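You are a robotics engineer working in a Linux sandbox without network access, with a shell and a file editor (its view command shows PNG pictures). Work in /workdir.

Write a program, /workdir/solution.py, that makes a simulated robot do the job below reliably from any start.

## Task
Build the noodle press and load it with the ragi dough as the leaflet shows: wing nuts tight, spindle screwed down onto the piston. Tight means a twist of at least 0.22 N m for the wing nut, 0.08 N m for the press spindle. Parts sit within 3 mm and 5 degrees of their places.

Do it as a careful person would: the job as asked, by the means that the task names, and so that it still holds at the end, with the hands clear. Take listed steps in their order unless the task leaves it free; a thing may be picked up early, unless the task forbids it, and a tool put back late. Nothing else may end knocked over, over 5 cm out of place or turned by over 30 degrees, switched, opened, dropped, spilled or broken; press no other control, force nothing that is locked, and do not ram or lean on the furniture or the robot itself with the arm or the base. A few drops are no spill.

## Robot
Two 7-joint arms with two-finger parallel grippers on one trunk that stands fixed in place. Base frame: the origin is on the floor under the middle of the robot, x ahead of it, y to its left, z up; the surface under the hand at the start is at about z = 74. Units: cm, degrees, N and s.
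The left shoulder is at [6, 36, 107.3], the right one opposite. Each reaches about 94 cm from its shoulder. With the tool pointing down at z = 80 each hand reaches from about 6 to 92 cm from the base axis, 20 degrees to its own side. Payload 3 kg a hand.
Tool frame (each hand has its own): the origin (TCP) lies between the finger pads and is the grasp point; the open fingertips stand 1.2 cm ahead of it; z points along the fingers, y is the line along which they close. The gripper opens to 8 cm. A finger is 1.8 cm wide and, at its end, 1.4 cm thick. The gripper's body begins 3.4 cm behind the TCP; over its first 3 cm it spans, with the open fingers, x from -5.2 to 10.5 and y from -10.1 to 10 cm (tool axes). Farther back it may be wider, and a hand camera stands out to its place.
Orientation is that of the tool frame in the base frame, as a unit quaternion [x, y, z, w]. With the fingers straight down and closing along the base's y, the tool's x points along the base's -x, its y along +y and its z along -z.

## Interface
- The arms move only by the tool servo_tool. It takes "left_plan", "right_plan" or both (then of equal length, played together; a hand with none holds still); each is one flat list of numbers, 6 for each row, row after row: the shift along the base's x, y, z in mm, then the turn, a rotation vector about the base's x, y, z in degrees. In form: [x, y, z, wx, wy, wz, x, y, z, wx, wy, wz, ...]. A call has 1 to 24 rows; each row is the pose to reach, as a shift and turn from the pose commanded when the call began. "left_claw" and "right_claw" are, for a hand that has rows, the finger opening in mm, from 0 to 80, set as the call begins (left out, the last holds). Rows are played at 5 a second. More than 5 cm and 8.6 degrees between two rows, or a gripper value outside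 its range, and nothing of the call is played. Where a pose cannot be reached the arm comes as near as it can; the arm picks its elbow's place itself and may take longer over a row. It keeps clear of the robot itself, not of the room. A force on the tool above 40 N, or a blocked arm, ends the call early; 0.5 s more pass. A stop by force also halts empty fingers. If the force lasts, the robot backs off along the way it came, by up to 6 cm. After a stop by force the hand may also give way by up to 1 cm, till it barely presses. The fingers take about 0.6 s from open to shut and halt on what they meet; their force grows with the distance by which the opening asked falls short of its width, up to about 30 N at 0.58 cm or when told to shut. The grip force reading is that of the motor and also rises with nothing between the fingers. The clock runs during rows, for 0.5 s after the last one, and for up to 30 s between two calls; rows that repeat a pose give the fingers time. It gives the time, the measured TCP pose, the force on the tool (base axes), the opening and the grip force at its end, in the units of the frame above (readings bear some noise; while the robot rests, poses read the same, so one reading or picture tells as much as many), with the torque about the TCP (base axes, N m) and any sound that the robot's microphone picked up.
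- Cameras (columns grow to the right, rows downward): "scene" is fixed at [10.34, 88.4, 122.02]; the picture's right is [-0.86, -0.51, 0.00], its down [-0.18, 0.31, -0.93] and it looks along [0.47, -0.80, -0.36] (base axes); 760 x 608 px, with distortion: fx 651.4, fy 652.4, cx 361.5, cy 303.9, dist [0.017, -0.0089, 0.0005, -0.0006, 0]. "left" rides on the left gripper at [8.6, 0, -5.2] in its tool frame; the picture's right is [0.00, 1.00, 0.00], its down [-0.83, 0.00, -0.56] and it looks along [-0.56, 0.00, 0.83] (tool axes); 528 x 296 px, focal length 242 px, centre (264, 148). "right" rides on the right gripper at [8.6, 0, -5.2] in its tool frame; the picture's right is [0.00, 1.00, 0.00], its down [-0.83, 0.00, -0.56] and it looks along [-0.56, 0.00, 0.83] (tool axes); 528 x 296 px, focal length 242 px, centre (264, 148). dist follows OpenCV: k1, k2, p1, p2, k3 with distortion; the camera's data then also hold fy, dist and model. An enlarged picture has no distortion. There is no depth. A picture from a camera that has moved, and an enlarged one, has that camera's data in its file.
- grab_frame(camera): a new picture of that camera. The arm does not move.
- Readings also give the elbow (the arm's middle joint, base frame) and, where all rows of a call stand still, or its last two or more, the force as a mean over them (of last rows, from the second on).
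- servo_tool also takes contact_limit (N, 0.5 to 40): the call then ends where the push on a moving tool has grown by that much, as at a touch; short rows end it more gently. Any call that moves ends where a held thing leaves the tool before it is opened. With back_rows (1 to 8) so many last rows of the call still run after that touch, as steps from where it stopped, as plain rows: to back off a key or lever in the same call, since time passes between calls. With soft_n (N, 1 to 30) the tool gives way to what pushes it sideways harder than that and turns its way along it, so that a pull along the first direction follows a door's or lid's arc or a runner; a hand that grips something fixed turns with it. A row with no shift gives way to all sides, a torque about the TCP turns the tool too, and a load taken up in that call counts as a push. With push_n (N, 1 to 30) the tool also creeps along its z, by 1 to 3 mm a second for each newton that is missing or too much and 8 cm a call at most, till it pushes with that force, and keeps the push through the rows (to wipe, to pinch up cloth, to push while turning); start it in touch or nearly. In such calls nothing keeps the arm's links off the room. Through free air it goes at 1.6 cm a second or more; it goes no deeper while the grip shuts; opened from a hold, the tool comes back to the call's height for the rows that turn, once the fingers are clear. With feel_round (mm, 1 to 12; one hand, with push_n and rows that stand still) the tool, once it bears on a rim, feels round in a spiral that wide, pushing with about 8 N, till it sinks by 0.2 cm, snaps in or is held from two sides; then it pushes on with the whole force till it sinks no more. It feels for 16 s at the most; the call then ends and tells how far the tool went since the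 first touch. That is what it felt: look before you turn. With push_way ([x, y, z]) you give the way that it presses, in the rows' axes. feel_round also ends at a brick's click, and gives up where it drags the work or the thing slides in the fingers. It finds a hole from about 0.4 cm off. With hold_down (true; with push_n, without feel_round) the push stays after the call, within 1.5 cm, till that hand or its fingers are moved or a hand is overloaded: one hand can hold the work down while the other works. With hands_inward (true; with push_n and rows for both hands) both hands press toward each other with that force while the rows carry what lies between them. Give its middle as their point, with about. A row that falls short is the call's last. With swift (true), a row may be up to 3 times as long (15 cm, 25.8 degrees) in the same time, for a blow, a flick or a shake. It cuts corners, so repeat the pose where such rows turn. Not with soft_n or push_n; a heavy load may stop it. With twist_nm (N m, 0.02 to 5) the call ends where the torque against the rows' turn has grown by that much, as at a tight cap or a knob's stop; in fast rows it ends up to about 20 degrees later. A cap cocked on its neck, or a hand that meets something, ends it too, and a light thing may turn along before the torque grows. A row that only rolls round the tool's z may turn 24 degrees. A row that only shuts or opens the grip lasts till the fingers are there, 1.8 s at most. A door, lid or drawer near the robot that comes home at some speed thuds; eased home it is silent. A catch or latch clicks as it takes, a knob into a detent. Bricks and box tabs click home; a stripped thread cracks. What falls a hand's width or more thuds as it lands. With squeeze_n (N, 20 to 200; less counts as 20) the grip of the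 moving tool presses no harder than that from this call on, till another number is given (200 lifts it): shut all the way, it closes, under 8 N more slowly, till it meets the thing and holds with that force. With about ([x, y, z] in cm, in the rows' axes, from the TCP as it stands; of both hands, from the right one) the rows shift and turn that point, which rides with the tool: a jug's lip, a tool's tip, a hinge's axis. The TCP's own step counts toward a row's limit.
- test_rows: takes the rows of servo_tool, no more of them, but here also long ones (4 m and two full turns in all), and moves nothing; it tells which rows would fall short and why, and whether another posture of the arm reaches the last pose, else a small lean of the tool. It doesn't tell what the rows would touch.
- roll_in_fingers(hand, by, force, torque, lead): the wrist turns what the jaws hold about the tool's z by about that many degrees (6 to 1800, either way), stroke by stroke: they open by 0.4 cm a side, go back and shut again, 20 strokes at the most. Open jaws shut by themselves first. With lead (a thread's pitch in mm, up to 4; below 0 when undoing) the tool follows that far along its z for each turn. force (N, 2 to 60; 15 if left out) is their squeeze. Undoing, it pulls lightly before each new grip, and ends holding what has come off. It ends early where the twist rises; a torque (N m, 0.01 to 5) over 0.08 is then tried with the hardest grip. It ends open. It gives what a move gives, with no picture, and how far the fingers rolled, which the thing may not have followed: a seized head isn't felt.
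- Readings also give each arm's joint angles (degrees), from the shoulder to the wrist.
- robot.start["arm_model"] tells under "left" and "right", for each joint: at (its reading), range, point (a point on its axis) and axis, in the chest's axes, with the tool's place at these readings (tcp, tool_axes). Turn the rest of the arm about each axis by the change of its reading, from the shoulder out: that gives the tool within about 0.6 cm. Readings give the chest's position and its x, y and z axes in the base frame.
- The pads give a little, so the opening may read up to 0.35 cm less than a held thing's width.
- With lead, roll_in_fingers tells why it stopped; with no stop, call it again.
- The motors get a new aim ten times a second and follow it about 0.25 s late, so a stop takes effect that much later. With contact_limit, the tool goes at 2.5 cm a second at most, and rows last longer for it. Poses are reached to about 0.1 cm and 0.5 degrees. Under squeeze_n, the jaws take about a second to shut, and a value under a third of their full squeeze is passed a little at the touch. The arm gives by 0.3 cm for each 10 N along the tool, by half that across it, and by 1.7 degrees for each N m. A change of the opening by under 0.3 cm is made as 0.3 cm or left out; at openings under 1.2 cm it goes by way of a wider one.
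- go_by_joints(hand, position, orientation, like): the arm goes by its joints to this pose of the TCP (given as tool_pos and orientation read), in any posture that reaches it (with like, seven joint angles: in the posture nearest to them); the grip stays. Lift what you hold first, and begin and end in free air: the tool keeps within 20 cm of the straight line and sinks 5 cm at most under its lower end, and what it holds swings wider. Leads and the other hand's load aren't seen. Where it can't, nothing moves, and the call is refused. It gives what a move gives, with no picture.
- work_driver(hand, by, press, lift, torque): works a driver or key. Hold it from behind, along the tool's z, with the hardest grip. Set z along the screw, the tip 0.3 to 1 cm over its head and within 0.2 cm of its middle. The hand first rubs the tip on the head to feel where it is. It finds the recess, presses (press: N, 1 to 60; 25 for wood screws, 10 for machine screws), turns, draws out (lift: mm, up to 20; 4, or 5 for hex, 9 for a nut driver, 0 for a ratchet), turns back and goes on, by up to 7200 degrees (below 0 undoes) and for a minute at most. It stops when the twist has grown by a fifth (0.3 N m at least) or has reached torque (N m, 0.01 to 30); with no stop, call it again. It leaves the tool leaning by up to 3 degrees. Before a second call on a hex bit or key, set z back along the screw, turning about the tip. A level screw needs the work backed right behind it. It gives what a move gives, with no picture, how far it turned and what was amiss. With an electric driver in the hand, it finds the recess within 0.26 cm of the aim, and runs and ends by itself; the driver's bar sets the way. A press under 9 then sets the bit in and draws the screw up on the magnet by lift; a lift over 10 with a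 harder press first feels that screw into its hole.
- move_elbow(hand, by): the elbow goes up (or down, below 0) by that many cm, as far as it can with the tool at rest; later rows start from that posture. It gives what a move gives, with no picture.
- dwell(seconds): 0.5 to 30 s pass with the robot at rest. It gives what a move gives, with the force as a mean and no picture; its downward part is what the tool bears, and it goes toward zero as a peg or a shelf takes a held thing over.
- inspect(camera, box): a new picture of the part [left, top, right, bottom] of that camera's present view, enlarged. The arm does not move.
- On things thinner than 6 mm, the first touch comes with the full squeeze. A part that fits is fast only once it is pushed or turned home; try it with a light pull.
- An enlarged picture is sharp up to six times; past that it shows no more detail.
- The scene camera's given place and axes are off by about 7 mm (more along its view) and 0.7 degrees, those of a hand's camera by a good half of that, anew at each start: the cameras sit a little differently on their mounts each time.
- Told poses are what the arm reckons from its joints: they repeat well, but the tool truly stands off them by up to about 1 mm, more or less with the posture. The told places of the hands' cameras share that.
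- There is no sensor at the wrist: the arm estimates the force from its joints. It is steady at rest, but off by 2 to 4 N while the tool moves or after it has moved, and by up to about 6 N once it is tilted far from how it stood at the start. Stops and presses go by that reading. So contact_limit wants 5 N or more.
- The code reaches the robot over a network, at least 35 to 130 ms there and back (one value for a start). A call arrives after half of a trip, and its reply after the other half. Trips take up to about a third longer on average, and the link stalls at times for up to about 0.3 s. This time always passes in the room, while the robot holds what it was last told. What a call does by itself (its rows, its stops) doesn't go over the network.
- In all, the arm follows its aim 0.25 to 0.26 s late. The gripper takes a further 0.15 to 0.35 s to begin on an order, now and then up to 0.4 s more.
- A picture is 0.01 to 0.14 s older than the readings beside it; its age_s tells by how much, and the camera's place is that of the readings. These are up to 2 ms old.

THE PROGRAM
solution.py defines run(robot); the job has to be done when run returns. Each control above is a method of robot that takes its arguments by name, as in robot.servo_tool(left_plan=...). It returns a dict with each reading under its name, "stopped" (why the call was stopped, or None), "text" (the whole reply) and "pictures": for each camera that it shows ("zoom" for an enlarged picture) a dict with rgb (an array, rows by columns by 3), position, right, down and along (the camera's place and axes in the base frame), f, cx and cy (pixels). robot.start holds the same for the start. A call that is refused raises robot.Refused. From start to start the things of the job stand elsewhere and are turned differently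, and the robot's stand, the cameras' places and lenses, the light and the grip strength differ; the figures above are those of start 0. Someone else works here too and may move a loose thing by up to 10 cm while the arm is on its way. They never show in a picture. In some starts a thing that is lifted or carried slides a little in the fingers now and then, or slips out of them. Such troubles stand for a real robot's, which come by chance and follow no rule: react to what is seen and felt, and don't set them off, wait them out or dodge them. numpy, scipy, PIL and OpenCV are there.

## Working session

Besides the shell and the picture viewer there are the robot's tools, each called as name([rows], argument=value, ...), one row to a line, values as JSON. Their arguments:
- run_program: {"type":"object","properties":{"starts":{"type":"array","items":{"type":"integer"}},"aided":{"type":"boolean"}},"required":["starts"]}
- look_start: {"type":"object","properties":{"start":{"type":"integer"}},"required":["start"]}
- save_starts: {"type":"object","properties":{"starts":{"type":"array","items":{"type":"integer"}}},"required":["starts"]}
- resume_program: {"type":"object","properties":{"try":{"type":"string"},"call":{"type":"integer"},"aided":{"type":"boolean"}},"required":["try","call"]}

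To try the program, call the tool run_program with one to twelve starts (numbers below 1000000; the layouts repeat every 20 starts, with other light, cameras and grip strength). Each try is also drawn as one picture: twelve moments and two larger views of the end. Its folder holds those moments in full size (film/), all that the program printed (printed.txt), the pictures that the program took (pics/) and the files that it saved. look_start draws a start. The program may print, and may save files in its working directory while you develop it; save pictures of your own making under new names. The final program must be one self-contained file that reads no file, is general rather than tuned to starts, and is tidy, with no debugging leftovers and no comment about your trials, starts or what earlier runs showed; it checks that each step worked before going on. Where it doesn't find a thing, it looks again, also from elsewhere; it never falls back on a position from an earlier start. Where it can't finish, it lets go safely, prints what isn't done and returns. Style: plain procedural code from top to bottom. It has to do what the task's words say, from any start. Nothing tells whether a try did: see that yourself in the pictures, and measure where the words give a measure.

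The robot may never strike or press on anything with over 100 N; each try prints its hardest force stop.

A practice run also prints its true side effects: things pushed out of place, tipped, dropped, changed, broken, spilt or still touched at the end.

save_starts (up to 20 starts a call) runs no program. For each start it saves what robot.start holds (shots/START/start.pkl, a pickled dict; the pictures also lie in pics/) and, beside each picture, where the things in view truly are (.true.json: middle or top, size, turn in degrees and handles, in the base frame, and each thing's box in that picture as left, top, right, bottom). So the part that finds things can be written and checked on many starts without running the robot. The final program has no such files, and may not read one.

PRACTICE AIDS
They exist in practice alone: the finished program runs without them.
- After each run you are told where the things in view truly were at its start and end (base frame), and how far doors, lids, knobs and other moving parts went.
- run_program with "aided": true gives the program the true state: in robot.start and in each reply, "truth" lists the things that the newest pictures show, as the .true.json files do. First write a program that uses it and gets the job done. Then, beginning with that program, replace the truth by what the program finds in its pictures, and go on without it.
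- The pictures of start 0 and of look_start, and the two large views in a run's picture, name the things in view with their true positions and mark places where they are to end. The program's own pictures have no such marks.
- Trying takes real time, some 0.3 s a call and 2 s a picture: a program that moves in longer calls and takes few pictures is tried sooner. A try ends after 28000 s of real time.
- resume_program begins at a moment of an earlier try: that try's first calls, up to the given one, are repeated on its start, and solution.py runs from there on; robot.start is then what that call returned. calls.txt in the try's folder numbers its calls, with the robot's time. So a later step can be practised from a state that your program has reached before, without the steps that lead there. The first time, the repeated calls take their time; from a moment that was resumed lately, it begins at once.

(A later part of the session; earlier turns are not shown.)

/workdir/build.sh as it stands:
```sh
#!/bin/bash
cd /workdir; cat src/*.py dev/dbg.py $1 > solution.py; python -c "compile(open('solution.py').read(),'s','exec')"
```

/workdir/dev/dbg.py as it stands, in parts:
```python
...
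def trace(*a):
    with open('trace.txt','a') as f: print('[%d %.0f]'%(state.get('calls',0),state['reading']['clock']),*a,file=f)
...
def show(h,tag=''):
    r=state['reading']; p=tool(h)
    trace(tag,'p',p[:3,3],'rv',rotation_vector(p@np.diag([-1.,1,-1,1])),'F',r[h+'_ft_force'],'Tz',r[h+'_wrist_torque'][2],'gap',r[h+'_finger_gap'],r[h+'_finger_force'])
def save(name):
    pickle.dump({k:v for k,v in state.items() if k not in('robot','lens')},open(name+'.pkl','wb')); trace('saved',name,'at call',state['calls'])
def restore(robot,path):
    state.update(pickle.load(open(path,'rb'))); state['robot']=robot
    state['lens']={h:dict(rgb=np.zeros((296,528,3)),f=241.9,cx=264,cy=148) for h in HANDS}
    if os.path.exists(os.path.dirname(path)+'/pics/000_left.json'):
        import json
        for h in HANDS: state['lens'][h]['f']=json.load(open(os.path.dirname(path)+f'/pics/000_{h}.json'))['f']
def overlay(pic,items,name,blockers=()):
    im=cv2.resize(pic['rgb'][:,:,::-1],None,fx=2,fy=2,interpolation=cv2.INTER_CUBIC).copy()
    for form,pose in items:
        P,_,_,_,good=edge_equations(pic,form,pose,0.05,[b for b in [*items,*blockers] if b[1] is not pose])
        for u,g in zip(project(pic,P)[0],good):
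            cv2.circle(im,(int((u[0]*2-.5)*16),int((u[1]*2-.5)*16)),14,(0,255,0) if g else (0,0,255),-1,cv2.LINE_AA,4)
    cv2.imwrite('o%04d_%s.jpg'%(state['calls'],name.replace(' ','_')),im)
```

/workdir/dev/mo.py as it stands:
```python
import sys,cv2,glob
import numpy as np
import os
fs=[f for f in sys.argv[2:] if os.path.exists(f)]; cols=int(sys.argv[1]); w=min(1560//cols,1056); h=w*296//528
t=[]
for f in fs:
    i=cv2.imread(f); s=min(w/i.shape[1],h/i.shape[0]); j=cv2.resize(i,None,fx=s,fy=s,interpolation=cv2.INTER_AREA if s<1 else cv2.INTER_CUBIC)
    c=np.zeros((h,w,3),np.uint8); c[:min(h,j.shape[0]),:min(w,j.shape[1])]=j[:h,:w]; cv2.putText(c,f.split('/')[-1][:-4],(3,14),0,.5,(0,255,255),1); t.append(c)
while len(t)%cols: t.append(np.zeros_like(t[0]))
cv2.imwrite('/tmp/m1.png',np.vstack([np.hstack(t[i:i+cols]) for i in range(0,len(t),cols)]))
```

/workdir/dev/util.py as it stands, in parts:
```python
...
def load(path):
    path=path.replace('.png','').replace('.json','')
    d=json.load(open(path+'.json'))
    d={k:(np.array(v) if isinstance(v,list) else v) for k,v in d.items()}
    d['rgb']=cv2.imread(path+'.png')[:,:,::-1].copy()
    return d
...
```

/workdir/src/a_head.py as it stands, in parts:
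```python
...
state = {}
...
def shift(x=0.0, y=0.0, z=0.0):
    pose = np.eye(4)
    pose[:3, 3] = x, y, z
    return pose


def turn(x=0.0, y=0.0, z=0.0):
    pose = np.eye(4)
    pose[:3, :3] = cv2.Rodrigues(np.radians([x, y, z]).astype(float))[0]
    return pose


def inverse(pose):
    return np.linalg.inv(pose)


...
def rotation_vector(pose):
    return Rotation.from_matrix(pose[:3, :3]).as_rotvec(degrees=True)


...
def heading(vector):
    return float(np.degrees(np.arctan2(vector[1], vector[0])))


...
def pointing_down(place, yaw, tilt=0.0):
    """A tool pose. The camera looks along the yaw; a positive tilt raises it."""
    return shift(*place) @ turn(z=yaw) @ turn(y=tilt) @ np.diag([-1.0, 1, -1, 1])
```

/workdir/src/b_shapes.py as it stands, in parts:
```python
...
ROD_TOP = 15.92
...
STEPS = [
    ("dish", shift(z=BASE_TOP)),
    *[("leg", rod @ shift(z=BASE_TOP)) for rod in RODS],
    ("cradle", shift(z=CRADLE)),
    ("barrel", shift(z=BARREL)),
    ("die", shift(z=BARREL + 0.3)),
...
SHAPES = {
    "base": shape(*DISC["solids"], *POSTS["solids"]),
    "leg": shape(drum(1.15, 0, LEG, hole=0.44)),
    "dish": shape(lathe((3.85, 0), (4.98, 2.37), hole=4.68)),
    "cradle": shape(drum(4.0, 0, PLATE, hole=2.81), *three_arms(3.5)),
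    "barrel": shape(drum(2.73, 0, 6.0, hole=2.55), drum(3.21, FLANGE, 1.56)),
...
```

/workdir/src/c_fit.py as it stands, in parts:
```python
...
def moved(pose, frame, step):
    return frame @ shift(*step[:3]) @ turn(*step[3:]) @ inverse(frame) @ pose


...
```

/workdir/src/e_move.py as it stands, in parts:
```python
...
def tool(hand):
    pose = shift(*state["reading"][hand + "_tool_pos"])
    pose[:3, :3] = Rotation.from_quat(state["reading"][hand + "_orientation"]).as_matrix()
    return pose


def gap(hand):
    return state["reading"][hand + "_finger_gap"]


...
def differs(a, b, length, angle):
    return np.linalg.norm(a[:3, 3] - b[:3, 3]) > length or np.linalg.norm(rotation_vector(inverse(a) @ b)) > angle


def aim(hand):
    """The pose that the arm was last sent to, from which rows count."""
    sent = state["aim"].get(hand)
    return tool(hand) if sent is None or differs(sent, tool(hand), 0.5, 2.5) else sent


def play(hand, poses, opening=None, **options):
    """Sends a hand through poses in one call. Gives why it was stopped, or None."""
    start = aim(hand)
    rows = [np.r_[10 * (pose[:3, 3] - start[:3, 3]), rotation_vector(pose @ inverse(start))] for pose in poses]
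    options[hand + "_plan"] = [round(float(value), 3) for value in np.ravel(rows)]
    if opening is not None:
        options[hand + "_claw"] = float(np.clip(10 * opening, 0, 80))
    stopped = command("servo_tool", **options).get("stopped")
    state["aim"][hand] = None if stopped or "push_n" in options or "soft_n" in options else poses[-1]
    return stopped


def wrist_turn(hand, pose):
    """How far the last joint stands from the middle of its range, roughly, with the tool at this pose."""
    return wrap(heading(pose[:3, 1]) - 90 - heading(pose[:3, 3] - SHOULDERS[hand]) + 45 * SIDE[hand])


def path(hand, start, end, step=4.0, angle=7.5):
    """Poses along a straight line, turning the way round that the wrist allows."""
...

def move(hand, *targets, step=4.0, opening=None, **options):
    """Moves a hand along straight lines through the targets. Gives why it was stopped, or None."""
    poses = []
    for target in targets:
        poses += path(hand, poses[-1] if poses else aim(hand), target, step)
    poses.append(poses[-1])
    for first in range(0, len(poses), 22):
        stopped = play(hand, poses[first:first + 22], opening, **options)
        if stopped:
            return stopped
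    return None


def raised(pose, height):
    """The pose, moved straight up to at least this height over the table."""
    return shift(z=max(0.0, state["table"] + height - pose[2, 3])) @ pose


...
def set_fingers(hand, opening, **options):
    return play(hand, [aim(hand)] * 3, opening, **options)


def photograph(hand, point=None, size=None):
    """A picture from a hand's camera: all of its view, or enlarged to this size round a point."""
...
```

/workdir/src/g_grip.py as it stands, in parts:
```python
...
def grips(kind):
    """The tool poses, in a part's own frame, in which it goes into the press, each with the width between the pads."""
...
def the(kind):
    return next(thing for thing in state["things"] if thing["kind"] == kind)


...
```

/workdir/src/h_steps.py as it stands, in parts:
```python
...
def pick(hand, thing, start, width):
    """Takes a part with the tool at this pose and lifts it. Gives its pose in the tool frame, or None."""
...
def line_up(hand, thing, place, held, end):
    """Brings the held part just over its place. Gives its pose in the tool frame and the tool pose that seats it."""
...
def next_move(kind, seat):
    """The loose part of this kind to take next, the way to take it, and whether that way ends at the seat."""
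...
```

View /tmp/m1.png

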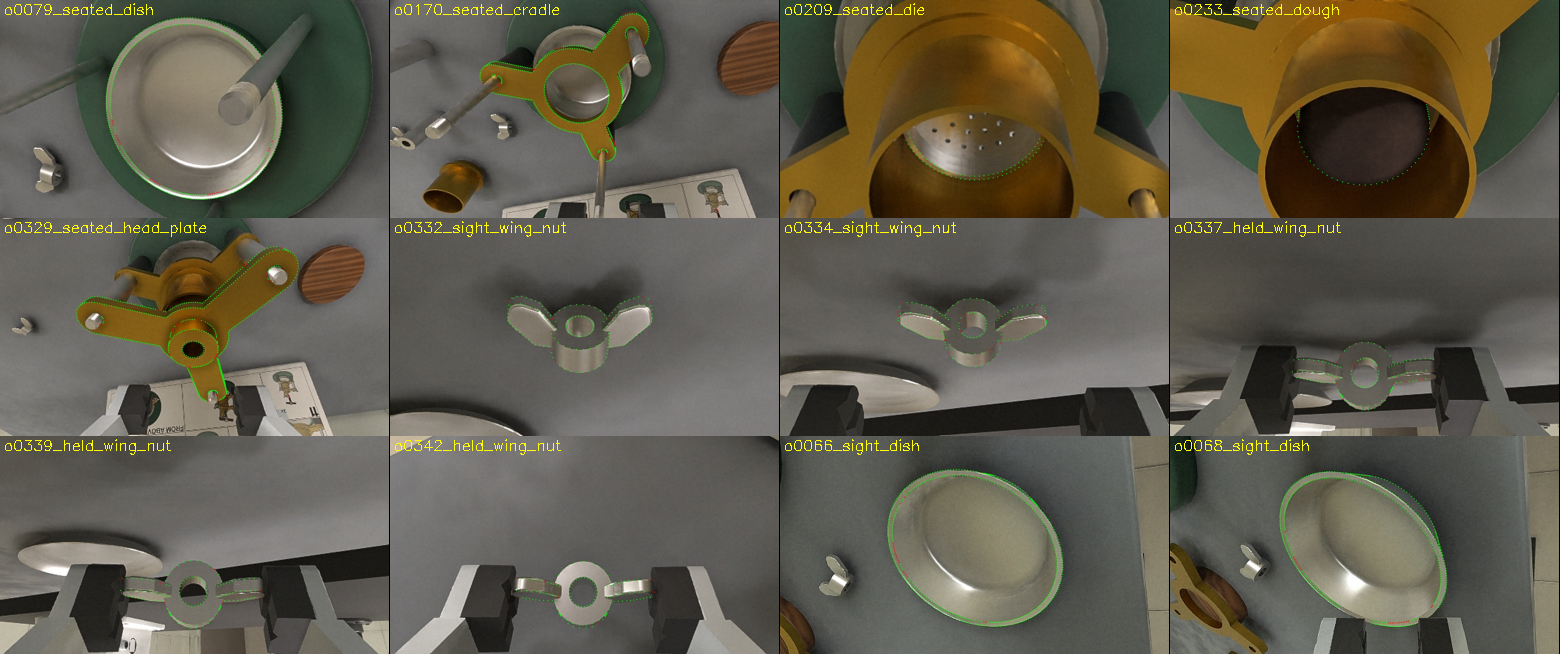

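```bash
cd /workdir; python - <<'E'
s=open('/workdir/src/e_move.py').read()
i=s.index('def move(hand'); j=s.index('def raised')
s=s[:i]+'''def move(hand, *targets, step=4.0, opening=None, **options):
    """Moves a hand along straight lines through the targets. Gives why it was stopped, or None."""
    poses = []
    for target in targets:
        poses += path(hand, poses[-1] if poses else aim(hand), target, step)
    poses.append(poses[-1])
    for _ in range(len(poses)):
        if differs(aim(hand), poses[0], 4.8, 8.4):
            poses[:1] = path(hand, aim(hand), poses[0], step)
        stopped = play(hand, poses[:22], opening, **options)
        poses = poses[22:]
        if stopped or not poses:
            return stopped
    return None


'''+s[j:]
open('/workdir/src/e_move.py','w').write(s)
E
cat > dev/x5.py <<'E'
def run(robot):
    restore(robot,'/workdir/runs/017_start4/nut.pkl')
    kind,place=STEPS[13]; seat=the('base')['pose']@place
    thing,(hand,start,end,width),direct=next_move(kind,seat)
    trace(hand,direct)
    held=pick(hand,thing,start,width)
    g=grips(kind)[0][0]
    place=min((place@turn(z=a) for a in range(0,360,10)),key=lambda p:abs(wrist_turn(hand,the('base')['pose']@p@g)-110))
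    end=the('base')['pose']@place@g
    held,goal=line_up(hand,thing,place,held,end)
    top=goal[2,3]+ROD_TOP-place[2,3]
    state['x']=(hand,held,goal,top,place); save('over')
    def st(tag): show(hand,tag+' dz %.2f j7 %.0f'%(tool(hand)[2,3]-top,state['reading'][hand+'_joint angles'][6]))
    def snap(tag): overlay(photograph(hand,(tool(hand)@held)[:3,3],5),[(SHAPES[kind],tool(hand)@held)],tag)
    st('over'); snap('over')
    move(hand,goal,step=0.1,contact_limit=6); st('touch'); snap('touch')
    axis=shift(*(tool(hand)@held)[:3,3])
    for k in range(4):
        a=aim(hand)
        play(hand,[moved(a,axis,[0,0,0,0,0,-7.5*i]) for i in range(1,9)],push_n=4,twist_nm=0.3); st('turn%d'%k)
    snap('turned')
    move(hand,shift(z=.3)@aim(hand),step=.1,contact_limit=6); st('pull'); snap('pull')
    set_fingers(hand,5.0); st('open'); snap('open')
    save('started')
E
./build.sh dev/x5.py
```

```text
(no output)
```

resume_program(try="017_start4", call=346)

```text
start 4: the program ran to its end; ended at 522 s after 26 calls; force stops 0; side effects: none; picture: runs/018_start4/film.png
truly, at the start (base frame, cm): press base middle [48.0, 25.0, 82.0], turned -90.0 degrees; steel noodle dish middle [31.1, 40.6, 75.2], turned 25.0 degrees; barrel cradle middle [54.7, 43.6, 75.8], turned -84.0 degrees; head plate middle [58.4, 61.8, 75.0], turned -173.0 degrees; press barrel middle [58.3, -0.7, 77.0], turned -36.0 degrees; noodle die middle [29.7, -4.9, 74.6], turned -76.0 degrees; ragi dough middle [31.7, 6.5, 75.9], turned -91.0 degrees; brass piston middle [32.2, 24.2, 75.6], turned 50.0 degrees; black press leg middle [51.3, -17.0, 76.7], turned -45.0 degrees; steel press sleeve middle [48.3, 3.3, 77.1], turned -16.0 degrees; black press leg middle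 [43.2, -2.1, 76.7], turned 57.0 degrees; steel press sleeve middle [40.5, 8.4, 77.1], turned -57.0 degrees; black press leg middle [55.9, -12.5, 76.7], turned -178.0 degrees; steel press sleeve middle [37.3, -16.4, 77.1], turned 48.0 degrees; wing nut middle [52.1, 10.9, 74.9], turned -21.0 degrees; wing nut middle [49.1, -4.7, 74.9], turned -67.0 degrees
truly, at the end (base frame, cm): press base middle [48.0, 25.0, 82.0], turned -90.0 degrees; steel noodle dish middle [48.0, 24.9, 77.0], turned -7.0 degrees; barrel cradle middle [47.2, 26.4, 81.7], turned 30.0 degrees; head plate middle [47.2, 23.5, 89.3], turned 150.0 degrees; press barrel middle [48.0, 25.0, 83.9], turned -4.0 degrees; brass piston middle [48.1, 24.9, 86.1], turned 64.0 degrees; black press leg middle [54.8, 25.0, 78.5], turned 28.0 degrees; steel press sleeve middle [44.6, 30.9, 85.2], turned -2.0 degrees; black press leg middle [44.6, 19.1, 78.5], turned -87.0 degrees; steel press sleeve middle [44.6, 19.2, 85.2], turned -25.0 degrees; black press leg middle [44.7, 30.9, 78.5], turned -145.0 degrees; steel press sleeve middle [54.8, 25.0, 85.2], turned 91.0 degrees; wing nut middle [49.1, -4.7, 74.9], turned -67.0 degrees; wing nut middle [54.8, 25.0, 90.8], turned 80.0 degrees; press spindle middle [41.4, 53.3, 79.0], turned -79.0 degrees; wooden rest middle [53.1, 43.4, 74.7], turned -91.0 degrees
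```

```bash
cd /workdir; cd runs/018_start4; cut -c1-200 trace.txt;  rm /tmp/m1.png; python ../../dev/mo.py 3 o*jpg
```

```text
[346 493] left True
[348 496] sight wing nut   0.14  -0.28   0.07 rv [-0.    0.    0.14] 0.89
[350 498] sight wing nut   0.01  -0.06   0.07 rv [0.03 0.01 0.41] 0.88
[352 501] gripped p [34.63 -9.1  75.92] rv [  0.12   0.12 -29.91] F [1.8, 0.5, 1.9] Tz 0.09 gap 4.03 36.8
[353 501] held wing nut   0.07  -0.11  -0.05 rv [ 0.33 -0.84  0.32] 0.93
[355 503] held wing nut   0.04   0.04  -0.04 rv [0.36 0.13 0.76] 0.89
[357 507] held wing nut   0.03   0.06   0.03 rv [-0.4   0.04 -0.09] 0.88
[359 507] press  -0.02  -0.00   0.01 rv [ 0.    0.02 -0.3 ] 0.81
[360 508] err [-0.12 -0.04  0.42] [0.2  0.11 0.16]
[360 508] saved over at call 360
[360 508] over dz 0.42 j7 19 p [54.62 24.94 92.31] rv [ 0.36  1.07 50.41] F [0.8, -0.9, 0.9] Tz 0.02 gap 4.03 36.8
[362 510] STOP stopped in row 7 (left hand): the force on the tool changed by as much as was asked; the commanded p
[362 510] touch dz -0.12 j7 18 p [54.72 24.95 91.77] rv [ 0.24  1.07 50.41] F [2.1, 0.7, 1.5] Tz 0.05 gap 4.03 36.8
[364 513] turn0 dz -0.14 j7 -38 p [54.68 25.01 91.75] rv [ 0.8   0.69 -9.76] F [3.3, 3.9, 3.9] Tz -0.03 gap 4.03 36.9
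[365 515] turn1 dz -0.19 j7 -92 p [54.72 25.1  91.7 ] rv [  1.22   0.73 -69.63] F [1.8, 8.1, 4.1] Tz -0.02 gap 4.03 37.5
[366 518] turn2 dz -0.22 j7 -144 p [54.85 25.07 91.67] rv [   1.72   -0.   -129.94] F [2.5, 10.7, 0.1] Tz -0.1 gap 4.03 36.5
[367 520] turn3 dz -0.21 j7 -194 p [54.88 24.97 91.68] rv [ -1.54   0.51 170.35] F [-3.0, 15.9, 4.4] Tz 0.03 gap 4.03 37.2
[369 521] STOP stopped in row 1 (left hand): the force on the tool changed by as much as was asked; the commanded p
[369 521] pull dz -0.21 j7 -194 p [54.88 24.97 91.68] rv [ -1.54   0.68 170.24] F [1.0, 2.4, 0.6] Tz 0.01 gap 4.03 36.3
[371 522] open dz -0.21 j7 -194 p [54.88 24.97 91.68] rv [ -1.54   0.68 170.24] F [0.1, 1.0, 1.0] Tz 0.04 gap 5.02 0.1
[372 522] saved started at call 372
```

View /tmp/m1.png

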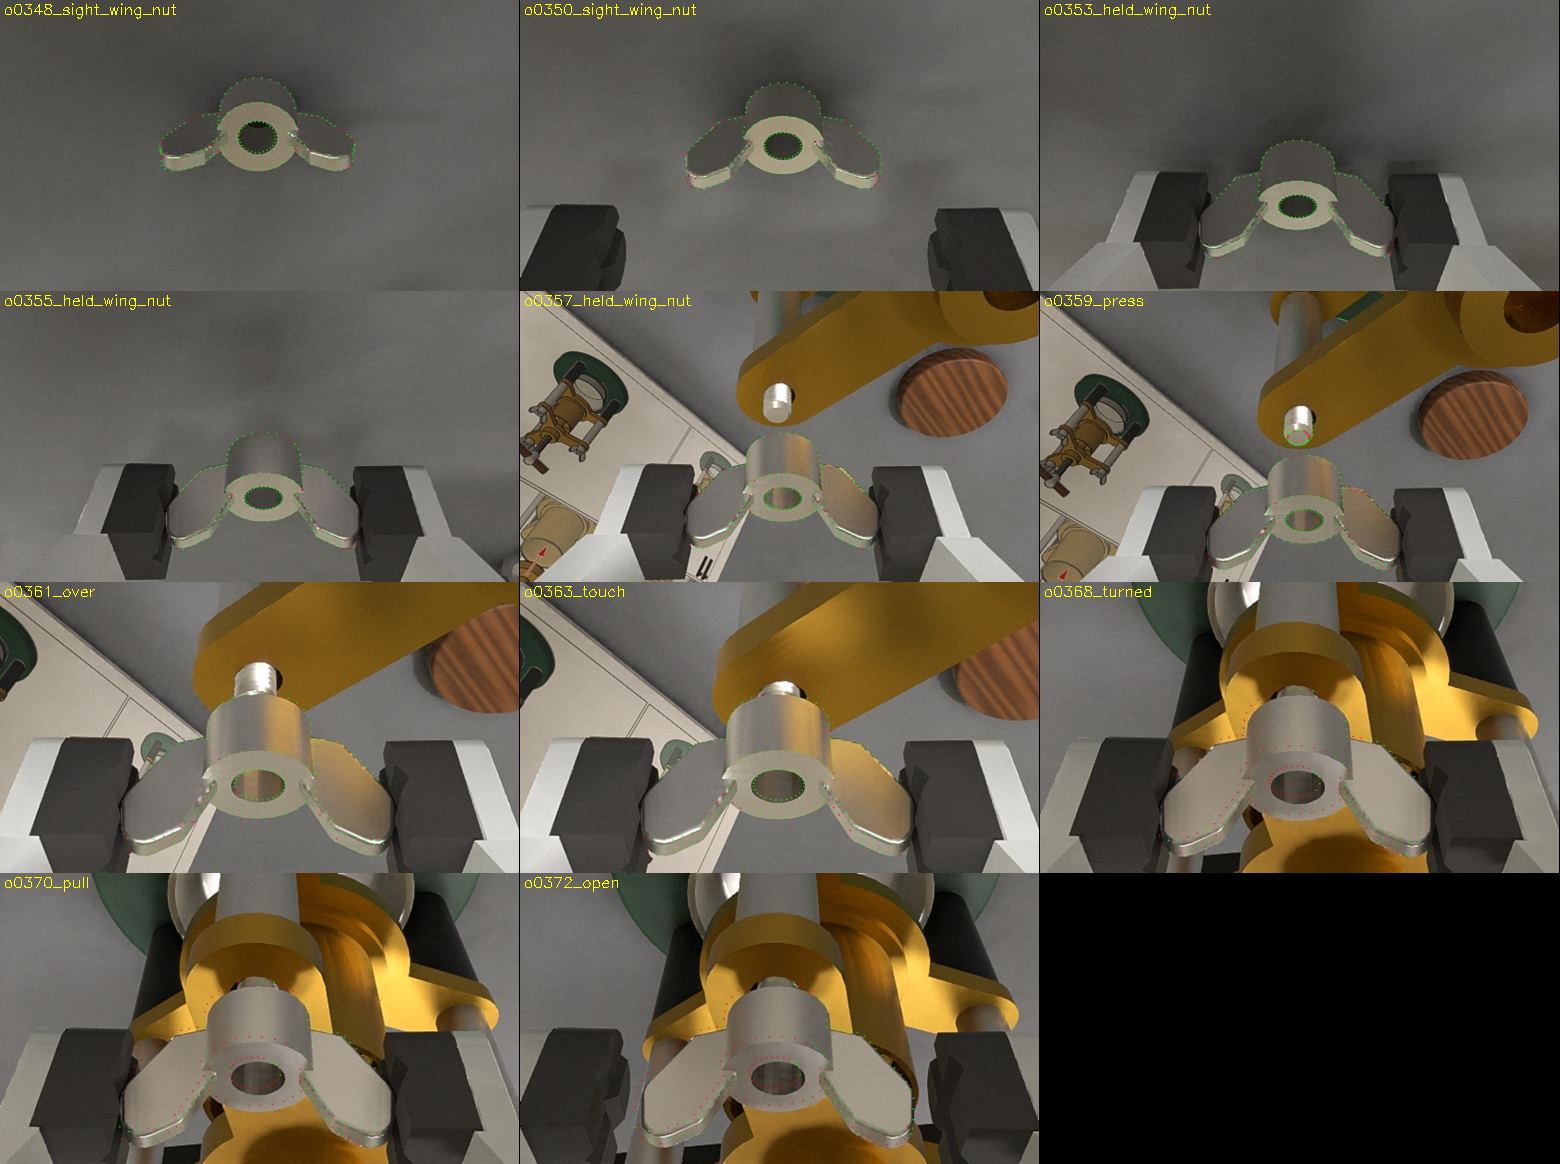

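```bash
cd /workdir; python - <<'E'
s=open('/workdir/src/e_move.py').read()
s=s.replace('''    state["aim"][hand] = None if stopped or "push_n" in options or "soft_n" in options else poses[-1]
''','''    state["aim"][hand] = nearest_on([start, *poses], tool(hand)) if stopped else poses[-1]
    if stopped and "row's line" not in stopped:
        state["aim"][hand] = None
''')
s=s.replace('''def play(hand''','''def nearest_on(poses, pose):
    """The pose on the way through some poses that comes nearest to a given one."""
    way = [shift(*(b - a)[:3, 3] * t) @ a @ turn(*rotation_vector(inverse(a) @ b) * t)
           for a, b in zip(poses, poses[1:]) for t in np.linspace(0, 1, 21)]
    return min(way, key=lambda other: np.linalg.norm((other - pose)[:3] * [10, 10, 10, 1]))


def play(hand''')
open('/workdir/src/e_move.py','w').write(s)
E
cat > dev/x6.py <<'E'
def run(robot):
    restore(robot,'/workdir/runs/018_start4/started.pkl')
    hand,held,goal,top,place=state['x']
    trace(robot.start.get('arm_model',{}).get('left',{}).__repr__()[:10])
    def st(tag):
        r=state['reading']; trace(tag,'dz %.2f j7 %.0f yaw %.1f'%(tool(hand)[2,3]-top,r[hand+'_joint angles'][6],heading(tool(hand)[:3,1])),tool(hand)[:2,3],'F',r[hand+'_ft_force'],'Tz',r[hand+'_wrist_torque'][2],'gap',gap(hand))
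    rod=(the('base')['pose']@place)[:2,3]
    set_fingers(hand,5.4)
    move(hand,pointing_down((*rod,tool(hand)[2,3]),heading(tool(hand)[:3,1])-90)); st('centred')
    for k in range(14):
        a=aim(hand)
        play(hand,[a@turn(z=-22.5*i) for i in range(1,9)]+[a@turn(z=-180)]); 
        set_fingers(hand,0); st('shut')
        a=aim(hand); n=24 if k>7 else 12
        s=play(hand,[shift(z=-0.125*i/n/2)@a@turn(z=180/n*i) for i in range(1,n+1)],twist_nm=0.25); st('stroke%d'%k)
        if s: break
        set_fingers(hand,5.4)
    save('snug')
    for k in range(25):
        a=aim(hand); s=play(hand,[a@turn(z=1.5),a@turn(z=3),a@turn(z=3)]); st('more%d'%k)
        if s or abs(state['reading'][hand+'_wrist_torque'][2])>2.5: break
E
./build.sh dev/x6.py; python - <<'E'
import pickle
d=pickle.load(open('/workdir/shots/4/start.pkl','rb'))
for h in ('left','right'): print([j['range'] for j in d['arm_model'][h]['joints']] if 'joints' in d['arm_model'][h] else d['arm_model'][h])
E
```

```text
{'at': [8.64, -10.84, 5.85, 132.84, 1.25, 58.01, 13.74], 'range': [[-164.0, 164.0], [-99.0, 99.0], [-164.0, 164.0], [6.0, 174.0], [-164.0, 164.0], [-33.0, 179.0], [-209.0, 119.0]], 'point': [[6.0, 36.0, 0.0], [6.0, 36.0, 0.0], [0.12, 36.89, 31.04], [7.96, 34.85, 32.58], [43.8, 25.92, 19.2], [43.8, 25.92, 19.2], [52.34, 23.84, 8.49]], 'axis': [[0.0, 0.0, -1.0], [0.1503, 0.9886, 0.0], [0.186, -0.0283, -0.9821], [0.2485, 0.9685, 0.0192], [-0.8235, 0.2008, 0.5306], [0.2373, 0.9714, 0.0007], [0.0007, -0.0009, 1.0]], 'slides': [False, False, False, False, False, False, False], 'tcp': [52.33, 23.85, -1.51], 'tool_axes': [[-1.0, -0.0002, 0.0007], [-0.0002, 1.0, 0.0009], [-0.0007, 0.0009, -1.0]]}
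{'at': [19.04, -4.94, 5.1, 130.44, 0.55, 54.5, 23.81], 'range': [[-164.0, 164.0], [-99.0, 99.0], [-164.0, 164.0], [6.0, 174.0], [-164.0, 164.0], [-33.0, 179.0], [-209.0, 119.0]], 'point': [[6.0, -36.0, 0.0], [6.0, -36.0, 0.0], [3.43, -36.89, 31.48], [10.93, -33.52, 32.19], [43.88, -18.9, 16.59], [43.88, -18.9, 16.59], [51.93, -15.35, 5.89]], 'axis': [[0.0, 0.0, 1.0], [-0.3262, 0.9453, 0.0], [-0.0813, -0.0281, 0.9963], [-0.4086, 0.9127, -0.0076], [0.7447, 0.3285, -0.581], [-0.4035, 0.915, 0.0002], [-0.0005, 0.0, -1.0]], 'slides': [False, False, False, False, False, False, False], 'tcp': [51.92, -15.35, -4.11], 'tool_axes': [[-1.0, 0.0001, 0.0005], [0.0001, 1.0, 0.0], [-0.0005, 0.0, -1.0]]}
```

resume_program(try="018_start4", call=372)

```text
start 4: the program ran to its end; ended at 639 s after 62 calls; force stops 0; side effects: press nut2 is still touched; picture: runs/019_start4/film.png
truly, at the start (base frame, cm): press base middle [48.0, 25.0, 82.0], turned -90.0 degrees; steel noodle dish middle [31.1, 40.6, 75.2], turned 25.0 degrees; barrel cradle middle [54.7, 43.6, 75.8], turned -84.0 degrees; head plate middle [58.4, 61.8, 75.0], turned -173.0 degrees; press barrel middle [58.3, -0.7, 77.0], turned -36.0 degrees; noodle die middle [29.7, -4.9, 74.6], turned -76.0 degrees; ragi dough middle [31.7, 6.5, 75.9], turned -91.0 degrees; brass piston middle [32.2, 24.2, 75.6], turned 50.0 degrees; black press leg middle [51.3, -17.0, 76.7], turned -45.0 degrees; steel press sleeve middle [48.3, 3.3, 77.1], turned -16.0 degrees; black press leg middle [43.2, -2.1, 76.7], turned 57.0 degrees; steel press sleeve middle [40.5, 8.4, 77.1], turned -57.0 degrees; black press leg middle [55.9, -12.5, 76.7], turned -178.0 degrees; steel press sleeve middle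 [37.3, -16.4, 77.1], turned 48.0 degrees; wing nut middle [52.1, 10.9, 74.9], turned -21.0 degrees; wing nut middle [49.1, -4.7, 74.9], turned -67.0 degrees
truly, at the end (base frame, cm): press base middle [48.0, 25.0, 82.0], turned -90.0 degrees; steel noodle dish middle [48.0, 24.9, 77.0], turned -7.0 degrees; barrel cradle middle [47.1, 26.4, 81.7], turned 30.0 degrees; head plate middle [47.1, 23.5, 89.3], turned 150.0 degrees; press barrel middle [48.0, 24.9, 83.9], turned -4.0 degrees; brass piston middle [48.1, 24.9, 86.1], turned 64.0 degrees; black press leg middle [54.8, 24.9, 78.5], turned 28.0 degrees; steel press sleeve middle [44.6, 30.9, 85.2], turned -2.0 degrees; black press leg middle [44.6, 19.1, 78.5], turned -87.0 degrees; steel press sleeve middle [44.6, 19.1, 85.2], turned -25.0 degrees; black press leg middle [44.7, 30.9, 78.5], turned -146.0 degrees; steel press sleeve middle [54.8, 25.0, 85.2], turned 91.0 degrees; wing nut middle [49.1, -4.7, 74.9], turned -67.0 degrees; wing nut middle [54.8, 24.9, 90.3], turned -20.0 degrees; press spindle middle [41.4, 53.3, 79.0], turned -79.0 degrees; wooden rest middle [53.1, 43.4, 74.7], turned -91.0 degrees
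```

```bash
cd /workdir; cd runs/019_start4; cut -c1-220 trace.txt
```

```text
[372 522] {'at': [8.
[374 525] centred dz -0.24 j7 -193 yaw -99.6 [54.69 24.93] F [1.1, -0.2, 0.6] Tz 0.01 gap 5.42
[376 529] shut dz -0.23 j7 -37 yaw 80.7 [54.7  24.97] F [0.7, -1.4, 0.4] Tz 0.03 gap 4.03
[377 532] stroke0 dz -0.31 j7 -194 yaw -99.8 [54.89 24.94] F [9.7, 1.3, 0.1] Tz -0.07 gap 4.03
[380 538] shut dz -0.33 j7 -37 yaw 80.7 [54.67 24.97] F [0.7, -1.2, 1.5] Tz -0.12 gap 4.03
[381 543] stroke1 dz -0.42 j7 -194 yaw -100.0 [54.92 24.92] F [6.9, 0.1, 0.9] Tz 0.01 gap 4.03
[384 550] shut dz -0.39 j7 -37 yaw 80.7 [54.65 24.98] F [-0.2, 0.5, 0.3] Tz -0.01 gap 4.03
[385 552] stroke2 dz -0.46 j7 -194 yaw -99.8 [54.94 24.94] F [8.6, 0.4, 0.4] Tz -0.05 gap 4.03
[388 559] shut dz -0.48 j7 -37 yaw 80.4 [54.71 24.95] F [1.9, -0.8, 0.3] Tz -0.08 gap 4.03
[389 563] stroke3 dz -0.56 j7 -194 yaw -99.8 [54.87 24.95] F [7.4, 0.6, 0.6] Tz -0.07 gap 4.03
[392 570] shut dz -0.49 j7 -37 yaw 80.7 [54.7  24.95] F [1.2, 0.1, 0.5] Tz -0.05 gap 4.03
[393 574] stroke4 dz -0.56 j7 -193 yaw -99.8 [54.88 24.94] F [7.1, 0.6, 0.6] Tz 0.05 gap 4.03
[396 580] shut dz -0.58 j7 -37 yaw 80.4 [54.68 24.96] F [1.6, 0.0, 0.1] Tz 0.02 gap 4.03
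[397 583] stroke5 dz -0.64 j7 -194 yaw -99.8 [54.91 24.92] F [6.8, 0.0, 1.5] Tz -0.09 gap 4.03
[400 590] shut dz -0.62 j7 -37 yaw 80.6 [54.67 24.93] F [0.9, -0.8, 1.2] Tz 0.0 gap 4.0
[401 594] stroke6 dz -0.68 j7 -193 yaw -99.6 [54.89 24.93] F [6.4, 1.0, 0.8] Tz -0.04 gap 4.03
[404 600] shut dz -0.71 j7 -37 yaw 80.5 [54.69 24.96] F [0.9, -1.4, 1.4] Tz 0.12 gap 4.0
[405 603] stroke7 dz -0.74 j7 -193 yaw -99.9 [54.87 24.92] F [6.1, 0.3, 0.2] Tz -0.05 gap 4.0
[408 608] shut dz -0.74 j7 -36 yaw 80.6 [54.66 24.96] F [2.0, 0.8, 1.4] Tz -0.11 gap 4.0
[409 610] STOP stopped in row 4 (left hand): the torque grew by the amount asked; the commanded pose is now the mea
[409 610] stroke8 dz -0.74 j7 -55 yaw 60.5 [54.67 24.99] F [2.6, 1.2, 0.4] Tz 0.21 gap 4.0
[409 610] saved snug at call 409
[410 611] more0 dz -0.74 j7 -58 yaw 57.5 [54.67 25.  ] F [3.3, -0.4, 0.0] Tz 0.14 gap 4.0
[411 612] more1 dz -0.74 j7 -61 yaw 54.3 [54.67 25.01] F [1.6, -0.8, 0.0] Tz 0.04 gap 4.0
[412 613] more2 dz -0.74 j7 -63 yaw 51.5 [54.68 25.01] F [1.2, -0.4, 0.3] Tz 0.04 gap 4.0
[413 615] more3 dz -0.74 j7 -66 yaw 48.3 [54.68 25.02] F [1.4, -0.5, 0.0] Tz -0.01 gap 4.0
[414 616] more4 dz -0.74 j7 -68 yaw 45.3 [54.69 25.02] F [0.7, -0.4, 0.1] Tz -0.04 gap 4.0
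[415 617] more5 dz -0.74 j7 -71 yaw 42.4 [54.69 25.03] F [0.9, -0.3, 0.3] Tz -0.07 gap 4.0
[416 618] more6 dz -0.75 j7 -74 yaw 39.4 [54.7  25.03] F [1.3, -0.3, 1.2] Tz -0.03 gap 4.0
[417 619] more7 dz -0.75 j7 -76 yaw 36.3 [54.7  25.03] F [1.8, -1.3, 1.3] Tz 0.05 gap 4.0
[418 620] more8 dz -0.75 j7 -79 yaw 33.5 [54.71 25.04] F [1.8, -1.4, 1.1] Tz -0.01 gap 4.0
[419 622] more9 dz -0.75 j7 -82 yaw 30.4 [54.71 25.04] F [5.0, -0.8, 1.4] Tz 0.04 gap 4.0
[420 623] more10 dz -0.76 j7 -85 yaw 27.5 [54.72 25.04] F [5.0, -0.8, 1.4] Tz 0.11 gap 4.0
[421 624] more11 dz -0.76 j7 -87 yaw 24.5 [54.73 25.04] F [4.9, -0.3, 1.2] Tz 0.08 gap 4.0
[422 625] more12 dz -0.76 j7 -90 yaw 21.6 [54.74 25.04] F [4.9, -0.1, 0.7] Tz 0.1 gap 4.0
[423 626] more13 dz -0.76 j7 -92 yaw 18.6 [54.74 25.04] F [4.1, 3.0, 0.3] Tz 0.08 gap 4.0
[424 628] more14 dz -0.76 j7 -95 yaw 15.7 [54.75 25.04] F [3.5, 3.3, 0.4] Tz 0.06 gap 4.0
[425 629] more15 dz -0.77 j7 -98 yaw 12.3 [54.75 25.05] F [3.8, 2.4, 0.6] Tz -0.02 gap 4.0
[426 630] more16 dz -0.77 j7 -100 yaw 9.4 [54.76 25.05] F [4.3, 2.7, 0.8] Tz 0.03 gap 4.0
[427 631] more17 dz -0.77 j7 -103 yaw 6.6 [54.76 25.05] F [4.9, 0.0, 0.2] Tz 0.04 gap 4.0
[428 632] more18 dz -0.77 j7 -105 yaw 3.3 [54.77 25.05] F [3.5, 1.5, 0.2] Tz -0.02 gap 4.0
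[429 634] more19 dz -0.78 j7 -108 yaw 0.6 [54.79 25.08] F [4.6, 2.1, 0.1] Tz -0.02 gap 4.0
[430 635] more20 dz -0.78 j7 -110 yaw -2.8 [54.79 25.08] F [6.1, 0.1, 0.3] Tz 0.01 gap 4.0
[431 636] more21 dz -0.78 j7 -113 yaw -5.6 [54.8  25.08] F [5.0, 3.0, 0.7] Tz 0.0 gap 4.0
[432 637] more22 dz -0.78 j7 -116 yaw -8.4 [54.8  25.07] F [5.6, 0.7, 1.0] Tz 0.01 gap 4.0
[433 638] more23 dz -0.79 j7 -118 yaw -11.4 [54.81 25.07] F [5.1, 0.7, 1.2] Tz 0.06 gap 4.0
[434 639] more24 dz -0.79 j7 -121 yaw -14.4 [54.82 25.07] F [5.2, -0.1, 0.9] Tz 0.03 gap 4.0
```

```bash
cd /workdir; cat > dev/x7.py <<'E'
def run(robot):
    restore(robot,'/workdir/runs/019_start4/snug.pkl')
    hand,held,goal,top,place=state['x']
    def st(tag):
        r=state['reading']; trace(tag,'dz %.2f j7 %.0f yaw %.1f'%(tool(hand)[2,3]-top,r[hand+'_joint angles'][6],heading(tool(hand)[:3,1])),'F',r[hand+'_ft_force'],'Tz',r[hand+'_wrist_torque'][2],'gap',gap(hand))
    def T(): return state['reading'][hand+'_wrist_torque'][2]
    log=[]
    for k in range(100):
        if state['reading'][hand+'_joint angles'][6]<-185:
            set_fingers(hand,5.4); a=aim(hand); play(hand,[a@turn(z=-22.5*i) for i in range(1,9)]+[a@turn(z=-180)]); set_fingers(hand,0)
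        a=aim(hand); s=play(hand,[shift(z=-.125/60)@a@turn(z=6)]); log.append(T())
        if abs(T())>.33: break
    trace(len(log),log); st('rise'); save('rise')
    for k in range(30):
        a=aim(hand); s=play(hand,[a@turn(z=3)]); st('more%d'%k)
        if s or abs(T())>3 or state['reading'][hand+'_joint angles'][6]<-205: break
E
./build.sh dev/x7.py
```

```text
(no output)
```

resume_program(try="019_start4", call=409)

```text
start 4: the program ran to its end; ended at 700 s after 102 calls; force stops 0; side effects: press nut2 is still touched; picture: runs/020_start4/film.png
truly, at the start (base frame, cm): press base middle [48.0, 25.0, 82.0], turned -90.0 degrees; steel noodle dish middle [31.1, 40.6, 75.2], turned 25.0 degrees; barrel cradle middle [54.7, 43.6, 75.8], turned -84.0 degrees; head plate middle [58.4, 61.8, 75.0], turned -173.0 degrees; press barrel middle [58.3, -0.7, 77.0], turned -36.0 degrees; noodle die middle [29.7, -4.9, 74.6], turned -76.0 degrees; ragi dough middle [31.7, 6.5, 75.9], turned -91.0 degrees; brass piston middle [32.2, 24.2, 75.6], turned 50.0 degrees; black press leg middle [51.3, -17.0, 76.7], turned -45.0 degrees; steel press sleeve middle [48.3, 3.3, 77.1], turned -16.0 degrees; black press leg middle [43.2, -2.1, 76.7], turned 57.0 degrees; steel press sleeve middle [40.5, 8.4, 77.1], turned -57.0 degrees; black press leg middle [55.9, -12.5, 76.7], turned -178.0 degrees; steel press sleeve middle [37.3, -16.4, 77.1], turned 48.0 degrees; wing nut middle [52.1, 10.9, 74.9], turned -21.0 degrees; wing nut middle [49.1, -4.7, 74.9], turned -67.0 degrees
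truly, at the end (base frame, cm): press base middle [48.0, 25.0, 82.0], turned -90.0 degrees; steel noodle dish middle [48.0, 24.9, 77.0], turned -7.0 degrees; barrel cradle middle [47.2, 26.4, 81.7], turned 29.0 degrees; head plate middle [47.2, 23.5, 89.3], turned 150.0 degrees; press barrel middle [48.0, 25.0, 83.9], turned -5.0 degrees; brass piston middle [48.1, 24.9, 86.1], turned 64.0 degrees; black press leg middle [54.8, 24.9, 78.5], turned 28.0 degrees; steel press sleeve middle [44.7, 30.9, 85.2], turned -2.0 degrees; black press leg middle [44.6, 19.1, 78.5], turned -87.0 degrees; steel press sleeve middle [44.6, 19.2, 85.2], turned -25.0 degrees; black press leg middle [44.7, 30.9, 78.5], turned -146.0 degrees; steel press sleeve middle [54.8, 25.0, 85.2], turned 91.0 degrees; wing nut middle [52.1, 10.9, 74.9], turned -21.0 degrees; wing nut middle [49.1, -4.7, 74.9], turned -67.0 degrees; wing nut middle [54.8, 24.9, 90.2], turned -51.0 degrees; press spindle middle [41.4, 53.3, 79.0], turned -79.0 degrees
```

```bash
cd /workdir; cd runs/020_start4; cut -c1-700 trace.txt
```

```text
[496 686] 81 [0.15, 0.15, 0.18, 0.11, 0.1, 0.15, 0.11, 0.0, 0.06, 0.1, 0.07, 0.1, 0.01, 0.02, 0.09, 0.11, 0.01, 0.14, 0.09, 0.07, 0.05, 0.02, -0.11, -0.01, 0.11, 0.02, 0.08, 0.09, -0.05, -0.1, 0.01, -0.03, 0.02, -0.07, 0.0, 0.07, 0.08, 0.06, -0.07, 0.03, -0.04, 0.02, 0.12, 0.11, 0.07, 0.02, 0.1, 0.07, 0.18, 0.08, 0.04, -0.03, 0.03, 0.05, 0.04, 0.03, 0.08, 0.06, 0.03, 0.06, 0.01, 0.02, 0.05, -0.01, -0.03, -0.01, 0.0, -0.07, -0.02, -0.04, -0.14, -0.03, -0.05, -0.04, 0.01, 0.08, 0.12, 0.15, 0.07, 0.12, 0.34]
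[496 686] rise dz -0.76 j7 -163 yaw -65.2 F [6.2, -2.4, 0.1] Tz 0.34 gap 4.03
[496 686] saved rise at call 496
[497 687] more0 dz -0.76 j7 -165 yaw -68.1 F [6.2, -3.1, 0.3] Tz 0.29 gap 4.03
[498 688] more1 dz -0.78 j7 -168 yaw -71.4 F [4.9, -2.6, 0.6] Tz 0.32 gap 4.03
[499 689] more2 dz -0.79 j7 -170 yaw -74.0 F [3.0, -3.5, 0.5] Tz 0.39 gap 4.03
[500 690] more3 dz -0.81 j7 -173 yaw -76.9 F [3.8, -2.9, 0.7] Tz 0.48 gap 4.03
[501 690] more4 dz -0.81 j7 -175 yaw -80.0 F [4.2, -3.8, 0.9] Tz 0.47 gap 4.03
[502 691] more5 dz -0.82 j7 -178 yaw -82.9 F [3.4, -0.9, 0.5] Tz 0.52 gap 4.03
[503 692] more6 dz -0.83 j7 -181 yaw -85.8 F [3.6, -0.6, 0.5] Tz 0.41 gap 4.03
[504 693] more7 dz -0.83 j7 -183 yaw -89.0 F [2.9, -3.0, 0.3] Tz 0.47 gap 4.03
[505 694] more8 dz -0.85 j7 -186 yaw -92.2 F [2.9, -0.7, 0.3] Tz 0.17 gap 4.0
[506 695] more9 dz -0.85 j7 -189 yaw -95.2 F [3.4, -0.8, -2.9] Tz 0.15 gap 4.0
[507 696] more10 dz -0.84 j7 -192 yaw -98.4 F [2.3, -0.6, -2.8] Tz 0.1 gap 3.97
[508 697] more11 dz -0.83 j7 -194 yaw -101.6 F [4.1, -1.2, -3.5] Tz 0.0 gap 3.94
[509 698] more12 dz -0.82 j7 -197 yaw -104.8 F [2.3, -0.3, -3.3] Tz -0.06 gap 3.89
[510 698] more13 dz -0.80 j7 -200 yaw -107.9 F [-0.6, -0.4, 0.1] Tz -0.19 gap 3.8
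[511 700] STOP stopped in row 1 (left hand): the held thing left the tool; the commanded pose is now the measured o
[511 700] more14 dz -0.73 j7 -203 yaw -111.1 F [0.8, -3.8, 1.2] Tz 0.0 gap 1.62
```

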